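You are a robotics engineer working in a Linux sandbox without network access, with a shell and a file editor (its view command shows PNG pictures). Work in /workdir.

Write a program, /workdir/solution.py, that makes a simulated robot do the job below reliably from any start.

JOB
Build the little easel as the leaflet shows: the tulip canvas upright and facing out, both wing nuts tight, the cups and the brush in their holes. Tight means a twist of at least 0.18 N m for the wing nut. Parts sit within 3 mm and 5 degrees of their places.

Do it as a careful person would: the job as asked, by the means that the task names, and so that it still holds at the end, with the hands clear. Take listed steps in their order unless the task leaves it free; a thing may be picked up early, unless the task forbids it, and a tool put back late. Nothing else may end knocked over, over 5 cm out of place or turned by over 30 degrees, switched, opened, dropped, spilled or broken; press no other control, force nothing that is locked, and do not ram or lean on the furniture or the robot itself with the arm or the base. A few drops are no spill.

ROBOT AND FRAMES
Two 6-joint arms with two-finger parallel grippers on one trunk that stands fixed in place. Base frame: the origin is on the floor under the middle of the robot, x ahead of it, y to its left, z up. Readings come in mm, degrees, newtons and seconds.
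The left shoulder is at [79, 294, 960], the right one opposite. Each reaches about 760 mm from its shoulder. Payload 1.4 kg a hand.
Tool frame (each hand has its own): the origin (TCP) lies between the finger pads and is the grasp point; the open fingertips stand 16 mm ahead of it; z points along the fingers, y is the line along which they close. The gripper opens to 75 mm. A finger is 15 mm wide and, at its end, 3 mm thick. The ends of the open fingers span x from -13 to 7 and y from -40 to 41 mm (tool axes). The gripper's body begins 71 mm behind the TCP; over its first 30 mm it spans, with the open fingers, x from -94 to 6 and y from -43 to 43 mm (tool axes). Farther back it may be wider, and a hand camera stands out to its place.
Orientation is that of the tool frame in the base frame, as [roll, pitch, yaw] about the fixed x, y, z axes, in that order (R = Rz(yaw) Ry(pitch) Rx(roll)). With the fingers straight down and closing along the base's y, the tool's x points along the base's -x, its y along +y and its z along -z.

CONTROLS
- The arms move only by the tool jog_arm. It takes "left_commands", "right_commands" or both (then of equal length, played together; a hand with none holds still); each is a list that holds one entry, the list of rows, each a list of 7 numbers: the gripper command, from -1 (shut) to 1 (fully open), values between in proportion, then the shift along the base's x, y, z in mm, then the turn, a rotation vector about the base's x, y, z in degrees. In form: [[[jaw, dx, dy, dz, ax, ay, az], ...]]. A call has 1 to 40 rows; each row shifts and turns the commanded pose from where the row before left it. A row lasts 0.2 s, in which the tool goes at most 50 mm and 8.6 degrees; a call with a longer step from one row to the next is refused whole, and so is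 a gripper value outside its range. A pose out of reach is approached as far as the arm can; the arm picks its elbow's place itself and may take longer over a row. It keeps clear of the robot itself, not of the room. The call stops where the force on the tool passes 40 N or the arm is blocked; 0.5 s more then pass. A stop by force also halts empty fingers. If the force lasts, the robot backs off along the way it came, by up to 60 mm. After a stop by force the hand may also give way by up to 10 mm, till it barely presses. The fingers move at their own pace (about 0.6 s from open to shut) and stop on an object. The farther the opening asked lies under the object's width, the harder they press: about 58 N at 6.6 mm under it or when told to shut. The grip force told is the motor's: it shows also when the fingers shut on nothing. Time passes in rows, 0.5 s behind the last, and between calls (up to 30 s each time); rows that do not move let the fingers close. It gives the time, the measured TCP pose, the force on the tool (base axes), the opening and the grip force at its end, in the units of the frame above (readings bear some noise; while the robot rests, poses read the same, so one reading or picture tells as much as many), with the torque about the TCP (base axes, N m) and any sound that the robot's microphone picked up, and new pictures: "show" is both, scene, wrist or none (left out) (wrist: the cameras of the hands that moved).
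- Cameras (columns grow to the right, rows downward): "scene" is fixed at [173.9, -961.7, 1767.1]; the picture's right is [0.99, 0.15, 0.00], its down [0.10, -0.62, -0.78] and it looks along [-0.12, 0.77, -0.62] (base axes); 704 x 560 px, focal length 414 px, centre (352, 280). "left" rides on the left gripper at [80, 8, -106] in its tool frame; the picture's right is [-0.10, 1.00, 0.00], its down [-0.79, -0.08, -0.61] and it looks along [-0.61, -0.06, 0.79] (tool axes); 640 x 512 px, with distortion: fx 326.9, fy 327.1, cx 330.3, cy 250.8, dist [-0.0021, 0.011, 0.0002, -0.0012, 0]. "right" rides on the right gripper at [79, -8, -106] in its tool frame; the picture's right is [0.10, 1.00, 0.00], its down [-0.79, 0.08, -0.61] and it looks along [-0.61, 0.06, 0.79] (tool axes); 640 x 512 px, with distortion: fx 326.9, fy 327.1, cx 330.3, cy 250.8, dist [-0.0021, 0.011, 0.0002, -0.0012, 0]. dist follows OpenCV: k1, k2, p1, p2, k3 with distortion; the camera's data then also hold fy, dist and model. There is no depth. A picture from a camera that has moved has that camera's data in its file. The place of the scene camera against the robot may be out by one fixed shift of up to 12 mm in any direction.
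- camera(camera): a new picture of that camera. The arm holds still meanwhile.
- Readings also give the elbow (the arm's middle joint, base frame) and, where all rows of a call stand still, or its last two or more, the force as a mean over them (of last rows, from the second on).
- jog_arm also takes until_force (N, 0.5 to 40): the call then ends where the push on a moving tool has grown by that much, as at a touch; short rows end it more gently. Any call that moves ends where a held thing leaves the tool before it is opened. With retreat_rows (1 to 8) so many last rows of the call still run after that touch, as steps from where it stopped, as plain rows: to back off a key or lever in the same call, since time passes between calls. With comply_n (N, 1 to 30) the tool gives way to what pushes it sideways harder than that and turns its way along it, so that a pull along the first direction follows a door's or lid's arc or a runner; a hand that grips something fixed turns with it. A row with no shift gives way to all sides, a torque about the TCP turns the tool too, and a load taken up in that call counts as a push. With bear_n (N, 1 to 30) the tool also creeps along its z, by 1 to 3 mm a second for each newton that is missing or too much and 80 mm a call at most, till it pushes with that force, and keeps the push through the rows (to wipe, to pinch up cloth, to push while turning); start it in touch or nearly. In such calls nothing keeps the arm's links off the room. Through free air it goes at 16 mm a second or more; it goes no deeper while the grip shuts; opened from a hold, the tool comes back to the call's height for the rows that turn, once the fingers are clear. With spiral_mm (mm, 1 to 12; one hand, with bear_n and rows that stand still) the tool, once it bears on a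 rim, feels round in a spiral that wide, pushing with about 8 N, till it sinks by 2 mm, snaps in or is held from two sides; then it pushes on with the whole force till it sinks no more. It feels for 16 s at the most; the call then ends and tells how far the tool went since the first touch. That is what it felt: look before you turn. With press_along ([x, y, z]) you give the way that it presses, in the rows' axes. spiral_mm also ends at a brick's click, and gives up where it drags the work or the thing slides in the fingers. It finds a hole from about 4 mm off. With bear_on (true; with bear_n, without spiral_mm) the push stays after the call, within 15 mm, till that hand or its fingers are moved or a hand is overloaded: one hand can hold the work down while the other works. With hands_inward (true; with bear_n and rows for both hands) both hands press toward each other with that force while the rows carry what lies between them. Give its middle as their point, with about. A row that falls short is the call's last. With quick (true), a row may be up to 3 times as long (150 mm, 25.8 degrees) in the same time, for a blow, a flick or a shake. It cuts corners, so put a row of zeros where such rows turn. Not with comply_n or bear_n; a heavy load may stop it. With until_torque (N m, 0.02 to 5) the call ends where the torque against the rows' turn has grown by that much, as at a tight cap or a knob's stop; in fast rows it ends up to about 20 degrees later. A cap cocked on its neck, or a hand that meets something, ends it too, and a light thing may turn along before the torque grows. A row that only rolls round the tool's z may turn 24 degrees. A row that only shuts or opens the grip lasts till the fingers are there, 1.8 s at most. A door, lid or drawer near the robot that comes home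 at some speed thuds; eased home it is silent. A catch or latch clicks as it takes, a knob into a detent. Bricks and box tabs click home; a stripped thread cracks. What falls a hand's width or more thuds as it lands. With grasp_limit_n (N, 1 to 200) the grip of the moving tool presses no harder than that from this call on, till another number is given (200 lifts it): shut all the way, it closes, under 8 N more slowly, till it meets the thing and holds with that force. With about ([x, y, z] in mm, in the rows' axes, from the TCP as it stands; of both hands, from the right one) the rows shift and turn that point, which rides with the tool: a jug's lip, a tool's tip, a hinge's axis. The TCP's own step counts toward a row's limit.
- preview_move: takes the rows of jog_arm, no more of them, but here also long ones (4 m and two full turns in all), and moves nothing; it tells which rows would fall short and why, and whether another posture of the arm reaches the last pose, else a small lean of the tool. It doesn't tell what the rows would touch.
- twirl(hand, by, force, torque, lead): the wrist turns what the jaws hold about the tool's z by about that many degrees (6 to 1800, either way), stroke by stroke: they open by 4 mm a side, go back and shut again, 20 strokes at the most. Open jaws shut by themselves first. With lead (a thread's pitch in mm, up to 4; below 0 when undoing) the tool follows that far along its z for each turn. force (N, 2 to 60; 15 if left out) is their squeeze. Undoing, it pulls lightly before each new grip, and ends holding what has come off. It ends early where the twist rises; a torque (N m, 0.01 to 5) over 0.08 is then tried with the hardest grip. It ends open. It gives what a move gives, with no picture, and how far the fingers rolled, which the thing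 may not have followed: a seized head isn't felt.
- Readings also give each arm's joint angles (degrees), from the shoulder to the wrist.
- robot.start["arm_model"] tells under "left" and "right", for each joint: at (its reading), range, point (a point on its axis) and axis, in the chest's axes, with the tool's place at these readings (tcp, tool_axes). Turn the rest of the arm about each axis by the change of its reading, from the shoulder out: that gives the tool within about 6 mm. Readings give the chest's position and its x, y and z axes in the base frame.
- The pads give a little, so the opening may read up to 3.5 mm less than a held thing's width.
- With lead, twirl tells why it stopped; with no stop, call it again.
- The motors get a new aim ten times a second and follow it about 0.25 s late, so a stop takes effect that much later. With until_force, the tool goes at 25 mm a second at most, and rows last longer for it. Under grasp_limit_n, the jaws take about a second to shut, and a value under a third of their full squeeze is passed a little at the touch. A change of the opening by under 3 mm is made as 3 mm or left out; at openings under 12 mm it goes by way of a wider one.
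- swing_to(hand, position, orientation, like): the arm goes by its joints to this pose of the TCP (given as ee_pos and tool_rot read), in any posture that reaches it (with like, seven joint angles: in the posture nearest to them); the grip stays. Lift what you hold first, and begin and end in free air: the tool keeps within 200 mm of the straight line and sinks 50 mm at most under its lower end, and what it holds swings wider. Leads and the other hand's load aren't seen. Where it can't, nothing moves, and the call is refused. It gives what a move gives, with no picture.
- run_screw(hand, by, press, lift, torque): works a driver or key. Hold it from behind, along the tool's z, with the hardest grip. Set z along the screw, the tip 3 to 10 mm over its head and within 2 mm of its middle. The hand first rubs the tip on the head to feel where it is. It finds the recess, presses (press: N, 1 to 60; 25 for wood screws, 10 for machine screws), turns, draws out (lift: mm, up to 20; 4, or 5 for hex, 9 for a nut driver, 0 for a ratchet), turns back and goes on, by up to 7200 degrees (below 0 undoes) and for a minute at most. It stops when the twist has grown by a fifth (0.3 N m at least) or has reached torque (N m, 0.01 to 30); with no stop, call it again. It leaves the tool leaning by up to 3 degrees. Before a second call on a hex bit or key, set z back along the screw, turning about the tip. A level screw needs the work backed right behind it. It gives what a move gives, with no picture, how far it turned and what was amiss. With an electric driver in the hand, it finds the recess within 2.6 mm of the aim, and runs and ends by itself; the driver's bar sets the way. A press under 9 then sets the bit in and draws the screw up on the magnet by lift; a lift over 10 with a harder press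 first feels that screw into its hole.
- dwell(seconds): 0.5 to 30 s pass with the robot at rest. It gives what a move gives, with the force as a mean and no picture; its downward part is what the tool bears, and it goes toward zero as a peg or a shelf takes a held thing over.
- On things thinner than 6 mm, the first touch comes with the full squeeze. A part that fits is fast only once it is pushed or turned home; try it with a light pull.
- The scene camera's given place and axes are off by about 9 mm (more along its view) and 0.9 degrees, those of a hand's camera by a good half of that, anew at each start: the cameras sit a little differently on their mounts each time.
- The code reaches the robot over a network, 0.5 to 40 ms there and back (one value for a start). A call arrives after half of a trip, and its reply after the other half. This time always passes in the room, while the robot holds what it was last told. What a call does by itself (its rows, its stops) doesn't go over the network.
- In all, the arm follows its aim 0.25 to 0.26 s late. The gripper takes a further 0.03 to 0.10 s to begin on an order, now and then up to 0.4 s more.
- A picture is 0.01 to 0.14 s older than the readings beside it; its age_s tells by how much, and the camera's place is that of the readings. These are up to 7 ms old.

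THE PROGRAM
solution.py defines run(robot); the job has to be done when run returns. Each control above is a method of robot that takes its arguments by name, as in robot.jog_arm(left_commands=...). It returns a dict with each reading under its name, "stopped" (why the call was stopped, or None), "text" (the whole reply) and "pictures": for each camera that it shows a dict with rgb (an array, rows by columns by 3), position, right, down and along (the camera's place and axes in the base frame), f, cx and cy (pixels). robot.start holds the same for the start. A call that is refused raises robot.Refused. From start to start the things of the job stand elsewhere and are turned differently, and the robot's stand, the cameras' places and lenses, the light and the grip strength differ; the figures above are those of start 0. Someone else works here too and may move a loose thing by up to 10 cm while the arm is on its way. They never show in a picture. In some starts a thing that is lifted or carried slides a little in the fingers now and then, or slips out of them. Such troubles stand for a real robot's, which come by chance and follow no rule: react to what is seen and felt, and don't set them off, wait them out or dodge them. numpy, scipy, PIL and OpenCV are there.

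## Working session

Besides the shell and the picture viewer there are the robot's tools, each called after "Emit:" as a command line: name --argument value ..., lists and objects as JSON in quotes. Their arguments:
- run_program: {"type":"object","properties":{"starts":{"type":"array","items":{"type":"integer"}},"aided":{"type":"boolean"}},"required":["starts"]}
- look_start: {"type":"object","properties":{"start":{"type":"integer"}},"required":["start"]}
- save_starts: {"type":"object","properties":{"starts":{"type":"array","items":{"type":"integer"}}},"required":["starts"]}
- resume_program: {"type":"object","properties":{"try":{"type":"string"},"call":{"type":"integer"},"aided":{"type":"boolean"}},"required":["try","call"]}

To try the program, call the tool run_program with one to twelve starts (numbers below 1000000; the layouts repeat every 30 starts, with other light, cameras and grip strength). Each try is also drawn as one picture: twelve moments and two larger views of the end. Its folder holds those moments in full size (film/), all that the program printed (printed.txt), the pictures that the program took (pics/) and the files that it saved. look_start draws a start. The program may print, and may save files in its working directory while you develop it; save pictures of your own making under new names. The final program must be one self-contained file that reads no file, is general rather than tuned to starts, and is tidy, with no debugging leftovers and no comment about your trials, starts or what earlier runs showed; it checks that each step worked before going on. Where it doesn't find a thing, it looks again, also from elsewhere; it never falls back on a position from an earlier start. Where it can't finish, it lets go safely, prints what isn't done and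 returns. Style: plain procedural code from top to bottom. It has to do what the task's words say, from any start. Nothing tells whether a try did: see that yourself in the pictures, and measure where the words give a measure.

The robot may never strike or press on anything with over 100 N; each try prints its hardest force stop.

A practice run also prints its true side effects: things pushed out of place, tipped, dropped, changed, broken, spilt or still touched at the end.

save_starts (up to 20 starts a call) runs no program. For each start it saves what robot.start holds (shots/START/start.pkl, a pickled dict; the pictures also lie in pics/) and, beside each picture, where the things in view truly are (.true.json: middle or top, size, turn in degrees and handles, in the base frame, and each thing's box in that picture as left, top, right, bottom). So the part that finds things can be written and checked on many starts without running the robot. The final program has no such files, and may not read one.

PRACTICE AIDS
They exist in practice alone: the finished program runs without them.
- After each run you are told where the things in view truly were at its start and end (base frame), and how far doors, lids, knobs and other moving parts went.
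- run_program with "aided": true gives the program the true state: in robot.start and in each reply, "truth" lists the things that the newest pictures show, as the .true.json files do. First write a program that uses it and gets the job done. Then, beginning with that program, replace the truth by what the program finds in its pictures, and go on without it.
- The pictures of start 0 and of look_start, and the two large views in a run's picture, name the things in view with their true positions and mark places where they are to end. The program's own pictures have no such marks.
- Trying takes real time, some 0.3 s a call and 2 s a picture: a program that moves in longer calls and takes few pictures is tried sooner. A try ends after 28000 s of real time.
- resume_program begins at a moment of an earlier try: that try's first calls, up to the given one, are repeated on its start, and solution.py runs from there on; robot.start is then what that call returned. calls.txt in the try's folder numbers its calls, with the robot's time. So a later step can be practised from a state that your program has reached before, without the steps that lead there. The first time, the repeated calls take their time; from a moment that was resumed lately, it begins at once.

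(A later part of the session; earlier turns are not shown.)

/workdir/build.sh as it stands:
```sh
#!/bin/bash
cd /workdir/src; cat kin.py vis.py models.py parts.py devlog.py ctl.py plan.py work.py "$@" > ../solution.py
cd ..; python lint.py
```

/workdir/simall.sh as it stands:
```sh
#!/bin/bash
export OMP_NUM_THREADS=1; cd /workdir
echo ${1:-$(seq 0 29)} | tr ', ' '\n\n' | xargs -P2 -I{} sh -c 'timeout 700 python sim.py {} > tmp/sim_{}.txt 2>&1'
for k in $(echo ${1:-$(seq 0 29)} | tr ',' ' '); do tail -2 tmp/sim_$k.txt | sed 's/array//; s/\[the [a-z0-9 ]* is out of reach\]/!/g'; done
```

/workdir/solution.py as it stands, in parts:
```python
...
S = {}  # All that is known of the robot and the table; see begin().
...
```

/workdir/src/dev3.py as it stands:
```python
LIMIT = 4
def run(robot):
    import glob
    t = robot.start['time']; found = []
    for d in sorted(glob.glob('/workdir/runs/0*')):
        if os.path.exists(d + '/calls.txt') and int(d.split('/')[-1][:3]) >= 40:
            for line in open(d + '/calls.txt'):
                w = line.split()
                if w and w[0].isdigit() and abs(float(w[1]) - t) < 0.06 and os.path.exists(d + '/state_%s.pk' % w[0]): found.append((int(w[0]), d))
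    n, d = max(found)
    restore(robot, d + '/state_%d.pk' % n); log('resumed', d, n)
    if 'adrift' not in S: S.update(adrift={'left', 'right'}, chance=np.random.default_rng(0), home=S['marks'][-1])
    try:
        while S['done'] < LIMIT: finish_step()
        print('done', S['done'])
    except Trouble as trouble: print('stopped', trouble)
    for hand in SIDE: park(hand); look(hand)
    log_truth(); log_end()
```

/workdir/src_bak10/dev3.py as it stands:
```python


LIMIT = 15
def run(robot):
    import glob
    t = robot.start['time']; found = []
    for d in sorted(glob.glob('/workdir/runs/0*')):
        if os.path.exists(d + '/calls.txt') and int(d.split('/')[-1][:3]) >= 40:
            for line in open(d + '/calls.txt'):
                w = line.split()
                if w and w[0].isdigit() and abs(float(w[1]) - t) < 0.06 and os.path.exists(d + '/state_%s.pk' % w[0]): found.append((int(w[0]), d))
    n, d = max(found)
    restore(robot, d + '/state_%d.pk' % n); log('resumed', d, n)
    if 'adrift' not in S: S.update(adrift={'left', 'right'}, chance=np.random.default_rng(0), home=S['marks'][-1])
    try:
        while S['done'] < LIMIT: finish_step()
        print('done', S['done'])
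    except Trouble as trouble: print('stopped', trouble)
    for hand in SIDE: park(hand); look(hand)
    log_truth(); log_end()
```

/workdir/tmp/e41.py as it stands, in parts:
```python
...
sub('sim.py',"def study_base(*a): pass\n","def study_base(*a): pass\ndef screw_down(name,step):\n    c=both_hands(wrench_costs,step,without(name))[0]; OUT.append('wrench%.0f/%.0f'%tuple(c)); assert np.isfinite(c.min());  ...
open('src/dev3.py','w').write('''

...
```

```bash
cd /workdir && export OMP_NUM_THREADS=1 && time ./simall.sh 2,7 | cut -c1-300; grep -n "def facing" -A32 src/find.py
```

```text
2 (([400.,  40.]), -95) mv(crossbar l 6) mv(peg 1 r 9) slide uprL2 uprL2 pegR5 pinch3/inf mv(ledge r 14) pegL5 pinchinf/4 ledR4 canL2 claL6 croL2 wasR5 wasR7 nutR4 wrench1/4 nutR3 wrench2/1 cupR3 cupR3 bruR1 82s
7 (([430.,  30.]), -90) slide uprL2 uprL2 mv(clamp l 13) pegL6 pinch4/inf mv(crossbar r 25) mv(ledge r 20) mv(peg 2 l 10) pegL5 pinchinf/4 ledR4 canL2 claL2 croR3 wasR5 wasR8 nutL2 wrench1/6 nutL3 wrench3/1 cupR2 cupR2 bruR1 93s
233:def facing(view):
234-    """Over 0 if the view bears out the way that the canvas faces, with red tulips on its front and a plain back; 0 if no face shows."""
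235-    pose = S['things']['canvas']['pose']
236-    C = inv(view['pose']) @ pose
237-    square = unit(inv(C)[:3, 3] - 55 * UP)[1]
238-    face = np.stack(np.meshgrid(np.arange(-62, 63, 2), [6 * np.sign(square)], np.arange(34, 81, 2)), -1).reshape(-1, 3)
239-    uv, weight = pixels(view, apply(pose, face), view['blocked'])
240-    for model, D in in_front(view, 'canvas'):
241-        weight *= ~hidden(apply(inv(D) @ C, face), inv(D)[:3, 3], model['solids'], 1)
242-    if (weight > 0).mean() < 0.6 or abs(square) < 0.3:
243-        return 0
244-    level = np.log(sample(cv2.GaussianBlur(np.float32(view['rgb']), (0, 0), 0.7), uv[weight > 0]) + 3)
245-    red = level[:, 0] - level[:, 1]
246-    log('tulips', square, (weight > 0).mean(), (red > np.median(red) + 0.35).mean())
247-    return -square * np.sign((red > np.median(red) + 0.35).mean() - 0.04)
248-
249-
250-def turn_tulips_front(views, back=np.zeros(3)):
251-    """Gives the canvas the pose, of the two that its outline allows, that has the tulips on its front.
252-
253-    The way that its back faced before, if known, counts as well.
254-    """
255-    thing = S['things']['canvas']
256-    if sum(facing(view) for view in views) + 0.35 * thing['pose'][:3, 1] @ back < 0:
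257-        thing['pose'] = thing['pose'] @ rz(180)
258-
259-
260-SURVEY = [(250, 440, 990, -70, 0), (400, 370, 1020, 5, 25), (300, 330, 1000, 0, 0), (300, 200, 990, -90, 0),
261-          (330, 110, 1000, -80, 22), (400, 110, 1020, -15, 25), (310, 100, 990, -20, 0)]
262-SOUGHT = ['leaflet', 'ledge', 'rack', 'clamp', 'upright 1', 'upright 2', 'crossbar', 'stand',
263-          'cup 1', 'cup 2', 'peg 1', 'peg 2', 'nut 1', 'nut 2']
264-
265-
real	1m33.838s
user	2m50.133s
sys	0m3.908s
```

```bash
cd /workdir && grep -n "=== \|TROUBLE" runs/053_start304/log.txt | cut -c1-110 | sed -n 1,24p; ls runs/053_start304 | grep state_ | sed 's/state_//; s/.pk//' | sort -n | tr '\n' ' '; echo; grep -n "=== \|TROUBLE\|screwed" runs/053_start289/log.txt | cut -c1-110 | tail -14;  ls runs/053_start289 | grep state_ | sed 's/state_//; s/.pk//' | sort -n | tr '\n' ' '
```

```text
948:[71] === MOVE peg 1 left 14.02 8 [509.31 476.79]
978:[92] === MOVE nut 2 right 14.28 35 [ 515.44 -507.  ]
1006:[112] === FIT upright 1 left 1.65
1039:[142] === FIT upright 2 left 1.88
1073:[170] === FIT peg 1 left 5.02
1136:[221] === MOVE crossbar right 24.32 0.0 [ 381.67 -476.43]
1143:[237] === MOVE ledge right 22.35 0.0 [315.4  369.65]
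1150:[253] === MOVE peg 2 right 9.59 0.0 [ 311.12 -159.94]
1157:[268] === FIT peg 2 left 4.96
1224:[319] === FIT ledge right 4.45
1259:[350] === MOVE canvas left 13.24 3 [306.54 275.51]
1290:[372] === FIT canvas left 2.04
1329:[406] === FIT clamp left 2.46
1363:[437] === FIT crossbar right 2.4
1396:[468] === FIT washer 2 right 5.13
1434:[501] === FIT washer 1 right 7.54
1485:[541] === FIT nut 1 left 2.26
1604:[720] === FIT nut 2 right 2.23
1742:[915] === FIT cup 2 right 1.99
1776:[947] === FIT cup 1 right 2.11
1824:[988] === FIT brush right 0.8
43 58 71 90 92 110 112 128 141 142 155 169 170 183 203 221 237 253 268 282 301 319 334 349 350 368 372 387 405 406 420 436 437 453 467 468 485 500 501 518 540 541 557 570 720 733 746 915 930 946 947 961 987 988 1002 1020 
1286:[410] === FIT clamp left 3.77
1345:[459] === FIT crossbar right 2.42
1378:[488] === FIT washer 2 right 4.73
1417:[518] === FIT washer 1 right 7.4
1456:[549] === FIT nut 1 left 2.04
1594:[751] screwed 2226.73
1596:[751] === MOVE nut 2 left 11.68 -16 [496.   545.51]
1598:[754] TROUBLE the nut 2 is not where it was 
3155:[792] === MOVE nut 2 left 14.07 25 [349.31 519.56]
3183:[813] === FIT nut 2 left 2.22
3341:[1047] screwed 2879.0
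3344:[1047] === FIT cup 2 right 2.63
3407:[1101] === FIT cup 1 right 2.8
3435:[1128] === FIT brush right 0.84
44 61 78 94 114 127 140 154 155 171 184 185 200 219 238 255 271 294 313 329 344 377 378 393 409 410 425 458 459 472 487 488 504 517 518 533 548 549 565 589 751 754 755 792 811 813 826 847 1047 1063 1099 1101 1112 1127 1128 1142 1159 
```

```bash
cd /workdir && cat src/find.py
```

```text
# ---------------------------------------------------------------- finding things

CELL = 2.0
GRID = np.stack(np.meshgrid(np.arange(100, 860, CELL), np.arange(-820, 840, CELL), [TABLE], indexing='ij'), -1)[:, :, 0]
COARSE = cv2.resize(GRID, None, fx=1 / 5, fy=1 / 5)
# Each colour's log(red / green) and log(blue / green), less the table's, and how far each may stray from that.
TINTS = {'table': ((0, -0.05), (0.12, 0.3)), 'wood': ((0.4, -0.14), (0.17, 0.25)), 'dark': ((0.6, -0.12), (0.22, 0.3)),
         'brass': ((0.37, -0.7), (0.3, 0.45)), 'blue': ((-0.22, 0.6), (0.3, 0.35)), 'paper': ((0.25, 0.15), (0.2, 0.3)),
         'steel': ((0.3, 0.08), (0.17, 0.2)), 'red': ((1.0, -0.1), (0.55, 0.45))}


def likeness(view, *colours):
    """How much each pixel is of each of these colours."""
    level = np.log(cv2.GaussianBlur(np.float32(view['rgb']), (0, 0), 0.7) + 3)
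    tint = level[..., ::2] - level[..., 1:2]
    green = tint[::3, ::3][(tint[::3, ::3] < [-0.02, -0.2]).all(-1) & (view['blocked'][::3, ::3] == 0)]
    tint -= np.median(green, 0) if len(green) > 300 else np.float32([-0.12, -0.41])
    away = [(tint - np.float32(TINTS[colour][0])) / np.float32(TINTS[colour][1]) for colour in colours]
    return np.dstack([np.clip(1.5 - np.hypot(part[..., 0], part[..., 1]), 0, 1) for part in away])


def pixels(view, points, mask=None):
    """Where the points lie in the view, and how finely it shows a level face there; with a mask, zero on it and outside."""
    P = apply(inv(view['pose']), points)
    uv, shown = project(view, P), P[..., 2] > 40
    shown &= ~hidden(points.reshape(-1, 3), view['pose'][:3, 3], PLATFORM['solids'], 3).reshape(shown.shape)
    if mask is not None:
        shown &= (uv > 2).all(-1) & (uv < np.array(mask.shape[::-1]) - 3).all(-1) & (sample(mask, uv) == 0)
    return uv, shown * (view['pose'][2, 3] - points[..., 2]) * 300 ** 2 / norm(P) ** 3


def covered(view):
    """The pixels that the hand and the known things take up."""
    mask = view['blocked']
    for thing in S['things'].values():
        mask = cover(view, thing['model'], inv(view['pose']) @ thing['pose'], 2, mask)
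    return mask


def from_above(views, colour, levels):
    """A map of the table: 1 where something of that colour stands between the levels, -1 where it is bare, 0 if unknown."""
    total, weights = 0, 0.02
    for view in views:
        layers = np.dstack([likeness(view, colour, 'table'), np.float32(covered(view) == 0)])
        coarse = np.float32([np.dstack(pixels(view, COARSE + level * UP)) for level in levels])
        maps = [cv2.resize(rough, GRID.shape[1::-1]) for rough in coarse]
        found = np.array([cv2.remap(layers, np.ascontiguousarray(fine[..., :2]), None, cv2.INTER_LINEAR) for fine in maps])
        weight = maps[0][..., 2] * (found[..., 2].min(0) > 0.99)
        total, weights = total + weight * (found[..., 0].min(0) - found[..., 1].max(0)), weights + weight
    return total / weights


def find_table(views):
    """Notes the low and the high corner of the green table top."""
    green = cv2.blur(from_above(views, 'wood', [0]), (5, 5)) < -0.3
    labels = cv2.connectedComponents(cv2.morphologyEx(green.astype(np.uint8), cv2.MORPH_OPEN, np.ones((7, 7))))[1]
    sizes = np.bincount(labels.ravel()) * (np.arange(labels.max() + 1) > 0)
    S['table'] = np.percentile(GRID[sizes[labels] > sizes.max() / 10][:, :2], [0.2, 99.8], axis=0)


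def on_table(points, margin):
    return ((points[..., :2] > S['table'][0] + margin) & (points[..., :2] < S['table'][1] - margin)).all(-1)


def footprint(model, pose, border):
    """A filter that answers to the model's outline from above, with bare table round it."""
    bodies = [apply(pose, body['corners']) for body in model['solids']]
    bodies = [corners[:, 1::-1] / CELL for corners in bodies if corners[:, 2].min() < 15]
    half = int(np.abs(np.vstack(bodies)).max()) + border + 2
    inside = np.zeros((2 * half + 1,) * 2, np.uint8)
    for corners in bodies:
        cv2.fillConvexPoly(inside, cv2.convexHull(np.round((corners + half) * 8).astype(np.int32)), 1, shift=3)
    outside = cv2.dilate(inside, np.ones((2 * border + 1,) * 2)) - inside
    return np.float32(inside / inside.sum() - outside / outside.sum())


def centred(model, rest):
    """The resting pose, shifted so that the middle of what lies on the table is at the origin."""
    corners = apply(rest, np.vstack([body['corners'] for body in model['solids']]))
    low = corners[corners[:, 2] < 15]
    return frame(-(low.min(0) + low.max(0)) / 2 * [1, 1, 0]) @ rest


def guesses(views, kind, count):
    """The likeliest places of a thing of that kind, by its colour and its outline from above, each with its score."""
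    model = KINDS[kind].get('sign', KINDS[kind]['model'])
    rest, seen = centred(model, KINDS[kind]['rest']), from_above(views, KINDS[kind]['colour'], KINDS[kind]['levels'])
    best, yaws = np.zeros(seen.shape, np.float32), np.zeros(seen.shape)
    for yaw in range(0, 360, 5 if np.ptp(bounds(model)) > 60 else 15):
        score = cv2.filter2D(seen, -1, footprint(model, rz(yaw) @ rest, 3))
        yaws[score > best], best = yaw, np.maximum(score, best)
    best *= on_table(GRID, 10)
    for _ in range(count):
        cell = np.unravel_index(best.argmax(), best.shape)
        yield best[cell], [frame(GRID[cell]) @ rz(yaws[cell] + flip) @ rest for flip in ((0, 60, 120) if kind == 'nut' else (0, 180))]
        best[norm(GRID - GRID[cell]) < 20] = 0


def mouth_shown(view, pose):
    """Over 0 if the cup's end in view is as the pose has it, dark if open and bright if closed; 0 if no end shows."""
    eye = unit(apply(inv(pose), view['pose'][:3, 3]) - 21 * UP)
    side = apply(rz(np.arange(-50, 51, 10)), 16.5 * unit(eye * [1, 1, 0]) + 21 * UP)
    uv, weight = pixels(view, apply(pose, np.vstack([(0, 0, 42 * (eye[2] > 0)), side])), view['blocked'])
    blue = sample(np.float32(view['rgb'][..., 2]), uv)
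    log('mouth', eye[2], blue[0] / np.median(blue[1:]), weight[0])
    return eye[2] * (0.4 * np.median(blue[1:]) - blue[0]) * (abs(eye[2]) > 0.35 and weight[0] > 0.4)


def judge(views, name, reach):
    """Refines a thing's place in the views. Gives the share of its edges that they bear out."""
    thing = S['things'][name]
    results = [sight(view, name, reach, max(reach, 4)) for view in views]
    weights = np.array([r['count'] / norm(r['C'][:3, 3]) for r in results]) ** 2 + 1e-9
    trust = weights * np.array([r['support'] for r in results]) ** 6 + 1e-15
    thing['pose'] = nudged(thing['pose'], np.average([gap(thing['pose'], r['pose'])[[0, 1, 5]] for r in results], 0, trust))
    if thing['kind'] == 'tipped cup' and sum(mouth_shown(view, thing['pose']) for view in views) <= 0:
        return 0
    return np.average([r['support'] for r in results], 0, weights) * min(max(r['count'] for r in results) / 45, 1)


def locate(views, name, hints=(), least=0.85):
    """Searches the views for a thing, among all that is not known yet, and notes it if found. Gives the places that look like it."""
    kind, masks, found = name.split()[0], [covered(view) for view in views], []
    points, ways = KINDS[kind]['model']['points'], [kind] + ['tipped cup'] * (kind == 'cup' and len(hints) > 0)
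    tries = [(0.3 if k else 0.6, [pose]) for k, pose in enumerate(hints)]
    for k, (score, poses) in enumerate(tries + [guess for way in ways for guess in guesses(views, way, 5) if guess[0] > 0.42]):
        shown = [np.sqrt(pixels(view, apply(poses[0], points), mask)[1].clip(0)).sum() for view, mask in zip(views, masks)]
        best = [tinted(views[k]) for k in np.argsort(shown)[-3:]]
        for pose in poses:
            S['things'][name] = easel(pose) if kind == 'base' else new_thing(kind, pose)
            judge(best, name, np.clip(np.ptp(points, axis=0).max() / 12, 5, 30))
            support = judge(best, name, 2) * on_table(S['things'][name]['pose'][:3, 3], 0)
            thing = S['things'].pop(name)
            inside = room(apply(thing['pose'], fill(thing['model'], 8)[:, None, :3]), np.zeros(1), scenery(S['things'])) < 0
            if inside.mean() < 0.25 or k < len(hints):
                found.append((support + score / 3, support, score, thing))
    log('locate', name, *[np.array(f[1:3]) for f in sorted(found, key=lambda f: -f[0])[:4]])
    found.sort(key=lambda f: -f[0])
    S['things'].update([(name, thing) for total, support, score, thing in found if support > least - 0.35 and total > least][:1])
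    return [apply(thing['pose'], points.mean(0)) for total, support, score, thing in found if score > 0.62]


def learn_from_base(views):
    """Finds the base while the arms' errors are still unknown, and learns them from where each view shows it. True if found."""
    def fits(pose, reach):
        return [fit(view, BASE, best_shift(view, BASE, inv(view['pose']) @ pose, reach), [30, 30, 30, 8, 8, 8],
                    widths=(8, 6, 4, 2.5, 1.5, 1, 0.8)) for view in views]

    poses = [pose for _, pair in guesses(views, 'base', 2) for pose in pair]
    pose, results = max(((pose, fits(pose, 45)) for pose in poses), key=lambda p: sum(r['support'] ** 4 * r['count'] for r in p[1]))
    S['marks'] = [pose]
    for _ in range(3):
        good = [(view, r) for view, r in zip(views, results) if r['support'] > 0.75 and r['count'] > 100]
        log('base', S['marks'][0][:2, 3], yaw_of(S['marks'][0]), [(r['count'], round(r['support'], 2)) for r in results if r['count']])
        if not good:
            return False
        S['sights'] = []
        for view, result in good:
            note_sight(view, result, 0)
        calibrate()
        for view in views:
            view['pose'] = camera_pose(view['hand'], view['q'])
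        results = fits(S['marks'][0], 8)
    S['things']['base'] = easel(S['marks'][0])
    return True


SPOTS = GRID[30::8, ::8].reshape(-1, 3) + 8 * UP


def look_round(wanted, nearest):
    """Takes a view, from that distance or farther, of as much as it can of the spots of the table that are wanted."""
    options = []
    for hand in SIDE:
        for point, distance in zip(S['chance'].choice(SPOTS, 6, p=wanted / wanted.sum()), nearest + np.array([0, 0, 60, 60, 120, 180])):
            for T in lookouts(hand, point, distance, scenery(S['things']) + S['keep_off'])[:5]:
                view = dict(S['blank'][hand], pose=T @ S['mount'][hand])
                options.append((wanted @ np.minimum(pixels(view, SPOTS, covered(view))[1], (240 / nearest) ** 2), hand, T))
    for _, hand, T in sorted(options, key=lambda option: -option[0])[:5]:
        with contextlib.suppress(Trouble):
            park(OTHER[hand])
            travel(hand, T, 75)
            return [look(hand)]
    return []


def on_rack(kind):
    """The free places on the rack where a washer might lie or the brush might stand."""
    seats = [(x, y, 16) for x in (-10, 0, 10) for y in (-55, -100)] + [(x, y, 8) for x in (-15, -5, 5, 15) for y in (-32, -38, -72, -82, -116)]
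    if kind == 'brush':
        return [S['things']['rack']['pose'] @ shift(z=4)]
    taken = np.array([thing['pose'][:3, 3] for thing in S['things'].values()])
    return [pose for pose in S['things']['rack']['pose'] @ frame(seats) if norm(pose[:3, 3] - taken).min() > 18]


def hunt(name, views=()):
    """Looks for a thing till it is found: round where it was, wherever else it could lie, and closely at what is like it."""
    views, wanted, hints = list(views), on_table(SPOTS, 15) * np.clip(8 - SPOTS[:, 0] / 100, 1e-3, 1), []
    lost = S['things'].get(name)
    if lost:
        corners = apply(lost['pose'], np.vstack([body['corners'] for body in lost['model']['solids']]))
        if corners[:, 2].max() > TABLE + 20:
            for hand in SIDE:
                park(hand)
            S['keep_off'] = [(np.eye(4), corners.min(0) - [100, 100, 0], corners.max(0) + [100, 100, 0])]
        hints = [S['things'].pop(name)['pose']] + (on_rack(lost['kind']) if lost['kind'] in ('washer', 'brush') else [])
        wanted *= 0.01 + np.exp(-(norm((SPOTS - corners.mean(0))[:, :2]) / 90) ** 2)
    fresh, suspects, visited = views, [], [np.zeros(3)]
    for attempt in range(16):
        for some in ([views, fresh][:1 + (len(views) > len(fresh))] if fresh else []):
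            suspects = (locate(some, name, hints, 0.85 - 0.011 * attempt) if name not in S['things'] else []) + suspects
        if name in S['things']:
            S['things'][name]['hunted'] = True
            if name == 'canvas':
                turn_tulips_front(views, lost['pose'][:3, 1])
            S['doubts'].discard(name)
            S['keep_off'] = []
            return views
        for view in fresh:
            wanted *= np.exp(-2.5 * pixels(view, SPOTS, covered(view))[1].clip(0, 1))
        if suspects and 2 * len(visited) < attempt + 3:
            visited.append(min(suspects, key=lambda spot: (norm(spot - visited) < 25).sum()))
            fresh = look_round(np.exp(-norm(SPOTS - visited[-1]) / 15), 170)
        else:
            fresh = look_round(wanted, 220)
        views = views + fresh
    S['things'].update({name: lost} if lost else {})
    raise Trouble('the ' + name + ' was not found')


def facing(view):
    """Over 0 if the view bears out the way that the canvas faces, with red tulips on its front and a plain back; 0 if no face shows."""
    pose = S['things']['canvas']['pose']
    C = inv(view['pose']) @ pose
    square = unit(inv(C)[:3, 3] - 55 * UP)[1]
    face = np.stack(np.meshgrid(np.arange(-62, 63, 2), [6 * np.sign(square)], np.arange(34, 81, 2)), -1).reshape(-1, 3)
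    uv, weight = pixels(view, apply(pose, face), view['blocked'])
    for model, D in in_front(view, 'canvas'):
        weight *= ~hidden(apply(inv(D) @ C, face), inv(D)[:3, 3], model['solids'], 1)
    if (weight > 0).mean() < 0.6 or abs(square) < 0.3:
        return 0
    level = np.log(sample(cv2.GaussianBlur(np.float32(view['rgb']), (0, 0), 0.7), uv[weight > 0]) + 3)
    red = level[:, 0] - level[:, 1]
    log('tulips', square, (weight > 0).mean(), (red > np.median(red) + 0.35).mean())
    return -square * np.sign((red > np.median(red) + 0.35).mean() - 0.04)


def turn_tulips_front(views, back=np.zeros(3)):
    """Gives the canvas the pose, of the two that its outline allows, that has the tulips on its front.

    The way that its back faced before, if known, counts as well.
    """
    thing = S['things']['canvas']
    if sum(facing(view) for view in views) + 0.35 * thing['pose'][:3, 1] @ back < 0:
        thing['pose'] = thing['pose'] @ rz(180)


SURVEY = [(250, 440, 990, -70, 0), (400, 370, 1020, 5, 25), (300, 330, 1000, 0, 0), (300, 200, 990, -90, 0),
          (330, 110, 1000, -80, 22), (400, 110, 1020, -15, 25), (310, 100, 990, -20, 0)]
SOUGHT = ['leaflet', 'ledge', 'rack', 'clamp', 'upright 1', 'upright 2', 'crossbar', 'stand',
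          'cup 1', 'cup 2', 'peg 1', 'peg 2', 'nut 1', 'nut 2']


def add_contents(name, views):
    """Adds the parts that a holder holds."""
    things = S['things']
    if name == 'stand':
        things['stand']['model'] = STAND
        things['canvas'] = new_thing('canvas', things['stand']['pose'] @ shift(z=5))
        turn_tulips_front(views)
    if name == 'rack':
        for part, seat in (('brush', (0, 0, 4)), ('washer 1', (0, -55, 16)), ('washer 2', (0, -100, 16))):
            things[part] = new_thing(part.split()[0], things['rack']['pose'] @ shift(*seat))


def survey():
    """Learns the arms' errors and finds all that is on the table."""
    views = []
    park('right')
    for hand in SIDE:
        park(hand)
        find_camera(hand)
        for place in SURVEY:
            with contextlib.suppress(Trouble):
                travel(hand, posture(hand, *place))
                views.append(look(hand))
        park(hand)
    find_table(views)
    for _ in range(6):
        if learn_from_base(views):
            break
        views += look_round(on_table(SPOTS, 15) * 1.0, 300)
    else:
        raise Trouble('the base was not found')
    find_table(views)
    for name in SOUGHT:
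        locate(views, name)
        if name in S['things']:
            add_contents(name, views)
    for name in SOUGHT:
        if name not in S['things']:
            views = hunt(name, views)
            add_contents(name, views)
    log('things', {name: np.round([*thing['pose'][:2, 3], yaw_of(thing['pose'])]).tolist() for name, thing in S['things'].items()}, S['table'])
```

```bash
cd /workdir && python - <<'E'
s=open('src/dev3.py').read()
s=s.replace("    try:\n        while S['done'] < LIMIT:","    S.setdefault('fitted', {}); LIMIT = 6 if S['done'] < 6 else 13\n    try:\n        while S['done'] < LIMIT:")
open('src/dev3.py','w').write(s)
E
./build.sh find.py job.py dev3.py; tail -22 solution.py | cut -c1-160; python -c "import ast;ast.parse(open('/workdir/solution.py').read());print('ok')"
```

```text
TWICE run
    log_end()


LIMIT = 4
def run(robot):
    import glob
    t = robot.start['time']; found = []
    for d in sorted(glob.glob('/workdir/runs/0*')):
        if os.path.exists(d + '/calls.txt') and int(d.split('/')[-1][:3]) >= 40:
            for line in open(d + '/calls.txt'):
                w = line.split()
                if w and w[0].isdigit() and abs(float(w[1]) - t) < 0.06 and os.path.exists(d + '/state_%s.pk' % w[0]): found.append((int(w[0]), d))
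    n, d = max(found)
    restore(robot, d + '/state_%d.pk' % n); log('resumed', d, n)
    if 'adrift' not in S: S.update(adrift={'left', 'right'}, chance=np.random.default_rng(0), home=S['marks'][-1])
    S.setdefault('fitted', {}); LIMIT = 6 if S['done'] < 6 else 13
    try:
        while S['done'] < LIMIT: finish_step()
        print('done', S['done'])
    except Trouble as trouble: print('stopped', trouble)
    for hand in SIDE: park(hand); look(hand)
    log_truth(); log_end()
ok
```

```bash
cd /workdir && python - <<'E'
import glob,os
for run,n in (('053_start304',350),('053_start289',518)):
    t=[float(l.split()[1]) for l in open(f'runs/{run}/calls.txt') if l.split() and l.split()[0]==str(n)][0]
    found=[]
    for d in sorted(glob.glob('/workdir/runs/0*')):
        if os.path.exists(d + '/calls.txt') and int(d.split('/')[-1][:3]) >= 40:
            for line in open(d + '/calls.txt'):
                w = line.split()
                if w and w[0].isdigit() and abs(float(w[1]) - t) < 0.11 and os.path.exists(d + '/state_%s.pk' % w[0]): found.append((int(w[0]), d))
    print(run,t,found)
E
```

```text
053_start304 782.1 [(342, '/workdir/runs/043_start102'), (349, '/workdir/runs/053_start304'), (350, '/workdir/runs/053_start304')]
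053_start289 1098.8 [(437, '/workdir/runs/043_start118'), (517, '/workdir/runs/053_start289'), (518, '/workdir/runs/053_start289')]
```

Emit:
resume_program --try "053_start304" --call 350 --aided true

```text
start 304: the program ran to its end; ended at 926 s after 80 calls; force stops 0; side effects: none; picture: runs/054_start304/film.png
truly, at the start (base frame, mm): easel base middle [488.0, 27.0, 753.0], turned -89.0 degrees; canvas ledge middle [477.0, -227.0, 753.0], turned -84.0 degrees; tulip canvas middle [575.0, 260.0, 790.0], turned -90.0 degrees; canvas clamp middle [501.0, 309.0, 746.0], turned -70.0 degrees; easel crossbar middle [337.0, -176.0, 746.0], turned 16.0 degrees; red paintbrush middle [565.0, -180.0, 809.0], turned -90.0 degrees; easel upright middle [402.0, 289.0, 748.0], turned 94.0 degrees; ledge peg middle [305.0, -79.0, 747.0], turned 93.0 degrees; washer middle [565.0, -235.0, 757.0], turned -90.0 degrees; dipper cup middle [632.0, -301.0, 761.0], turned -129.0 degrees; easel upright middle [299.0, 178.0, 748.0], turned 102.0 degrees; ledge peg middle [638.0, 48.0, 747.0], turned -147.0 degrees; washer middle [567.0, -278.0, 757.0], turned -85.0 degrees; dipper cup middle [337.0, -303.0, 761.0], turned 111.0 degrees; wing nut middle [314.0, 10.0, 748.0], turned -101.0 degrees
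truly, at the end (base frame, mm): easel base middle [433.0, 23.0, 753.0], turned -90.0 degrees; canvas ledge middle [457.0, 23.0, 807.0], turned -90.0 degrees; tulip canvas middle [449.0, 24.0, 853.0], turned -90.0 degrees; canvas clamp middle [501.0, 309.0, 746.0], turned -70.0 degrees; easel crossbar middle [380.0, -474.0, 746.0], turned 35.0 degrees; red paintbrush middle [565.0, -180.0, 809.0], turned -90.0 degrees; easel upright middle [467.0, -32.0, 848.0], turned 90.0 degrees; washer middle [565.0, -235.0, 757.0], turned -90.0 degrees; dipper cup middle [632.0, -301.0, 761.0], turned -129.0 degrees; easel upright middle [468.0, 78.0, 848.0], turned 89.0 degrees; washer middle [567.0, -278.0, 757.0], turned -85.0 degrees; dipper cup middle [337.0, -303.0, 761.0], turned 111.0 degrees; wing nut middle [515.0, -505.0, 748.0], turned 101.0 degrees
done 6
calls 430 cpu 13
```

```bash
cd /workdir && grep -n "=== \|TROUBLE\|tulips\|placed canvas\|resumed" runs/054_start304/log.txt | cut -c1-140
```

```text
1:[350] resumed /workdir/runs/053_start304 350
2:[350] === MOVE canvas left 13.24 3 [306.54 275.51]
32:[373] tulips -0.41 1.0 0.0
33:[373] === FIT canvas left 1.79
105:[426]   fit placed canvas n 136 sup 0.89 [-0.7   0.09 -1.27 -2.15 -0.27 -0.15]
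106:[426] placed canvas right 0.72 136 0.89 [-0.7   0.09 -1.27] 1.25
107:[426] tulips -0.95 1.0 0.12
```

```bash
cd /workdir && python - <<'E'
import glob,collections
c=collections.defaultdict(list)
for d in sorted(glob.glob('runs/0*')):
    r=int(d[5:8]); s=int(d.split('start')[1])
    if r>=47: c[s%30].append(r)
for k in range(30): print(k,c[k],end='; ')
E
echo; ./build.sh find.py job.py; tail -5 solution.py; cp solution.py tmp/solution_055.py; cp -r src src_bak11
```

```text
0 [50]; 1 [47, 51]; 2 [47, 53]; 3 [47, 48, 49, 53]; 4 [53, 54]; 5 [47, 48, 49, 50, 51]; 6 [47, 51]; 7 [47, 48, 49, 53]; 8 [48, 49, 50]; 9 [53]; 10 [47, 48, 49, 50, 51]; 11 [50]; 12 [48, 49, 53]; 13 [53]; 14 [48, 49, 53]; 15 [47]; 16 [47, 51]; 17 [47, 50]; 18 [51]; 19 [48, 49, 53]; 20 [48, 49, 50]; 21 [50]; 22 [51]; 23 []; 24 [51, 52, 53]; 25 []; 26 [51]; 27 [51]; 28 [48, 49, 50]; 29 [50]; 
            free_hands()
    for hand in SIDE:
        with contextlib.suppress(Trouble):
            park(hand)
    log_end()
```

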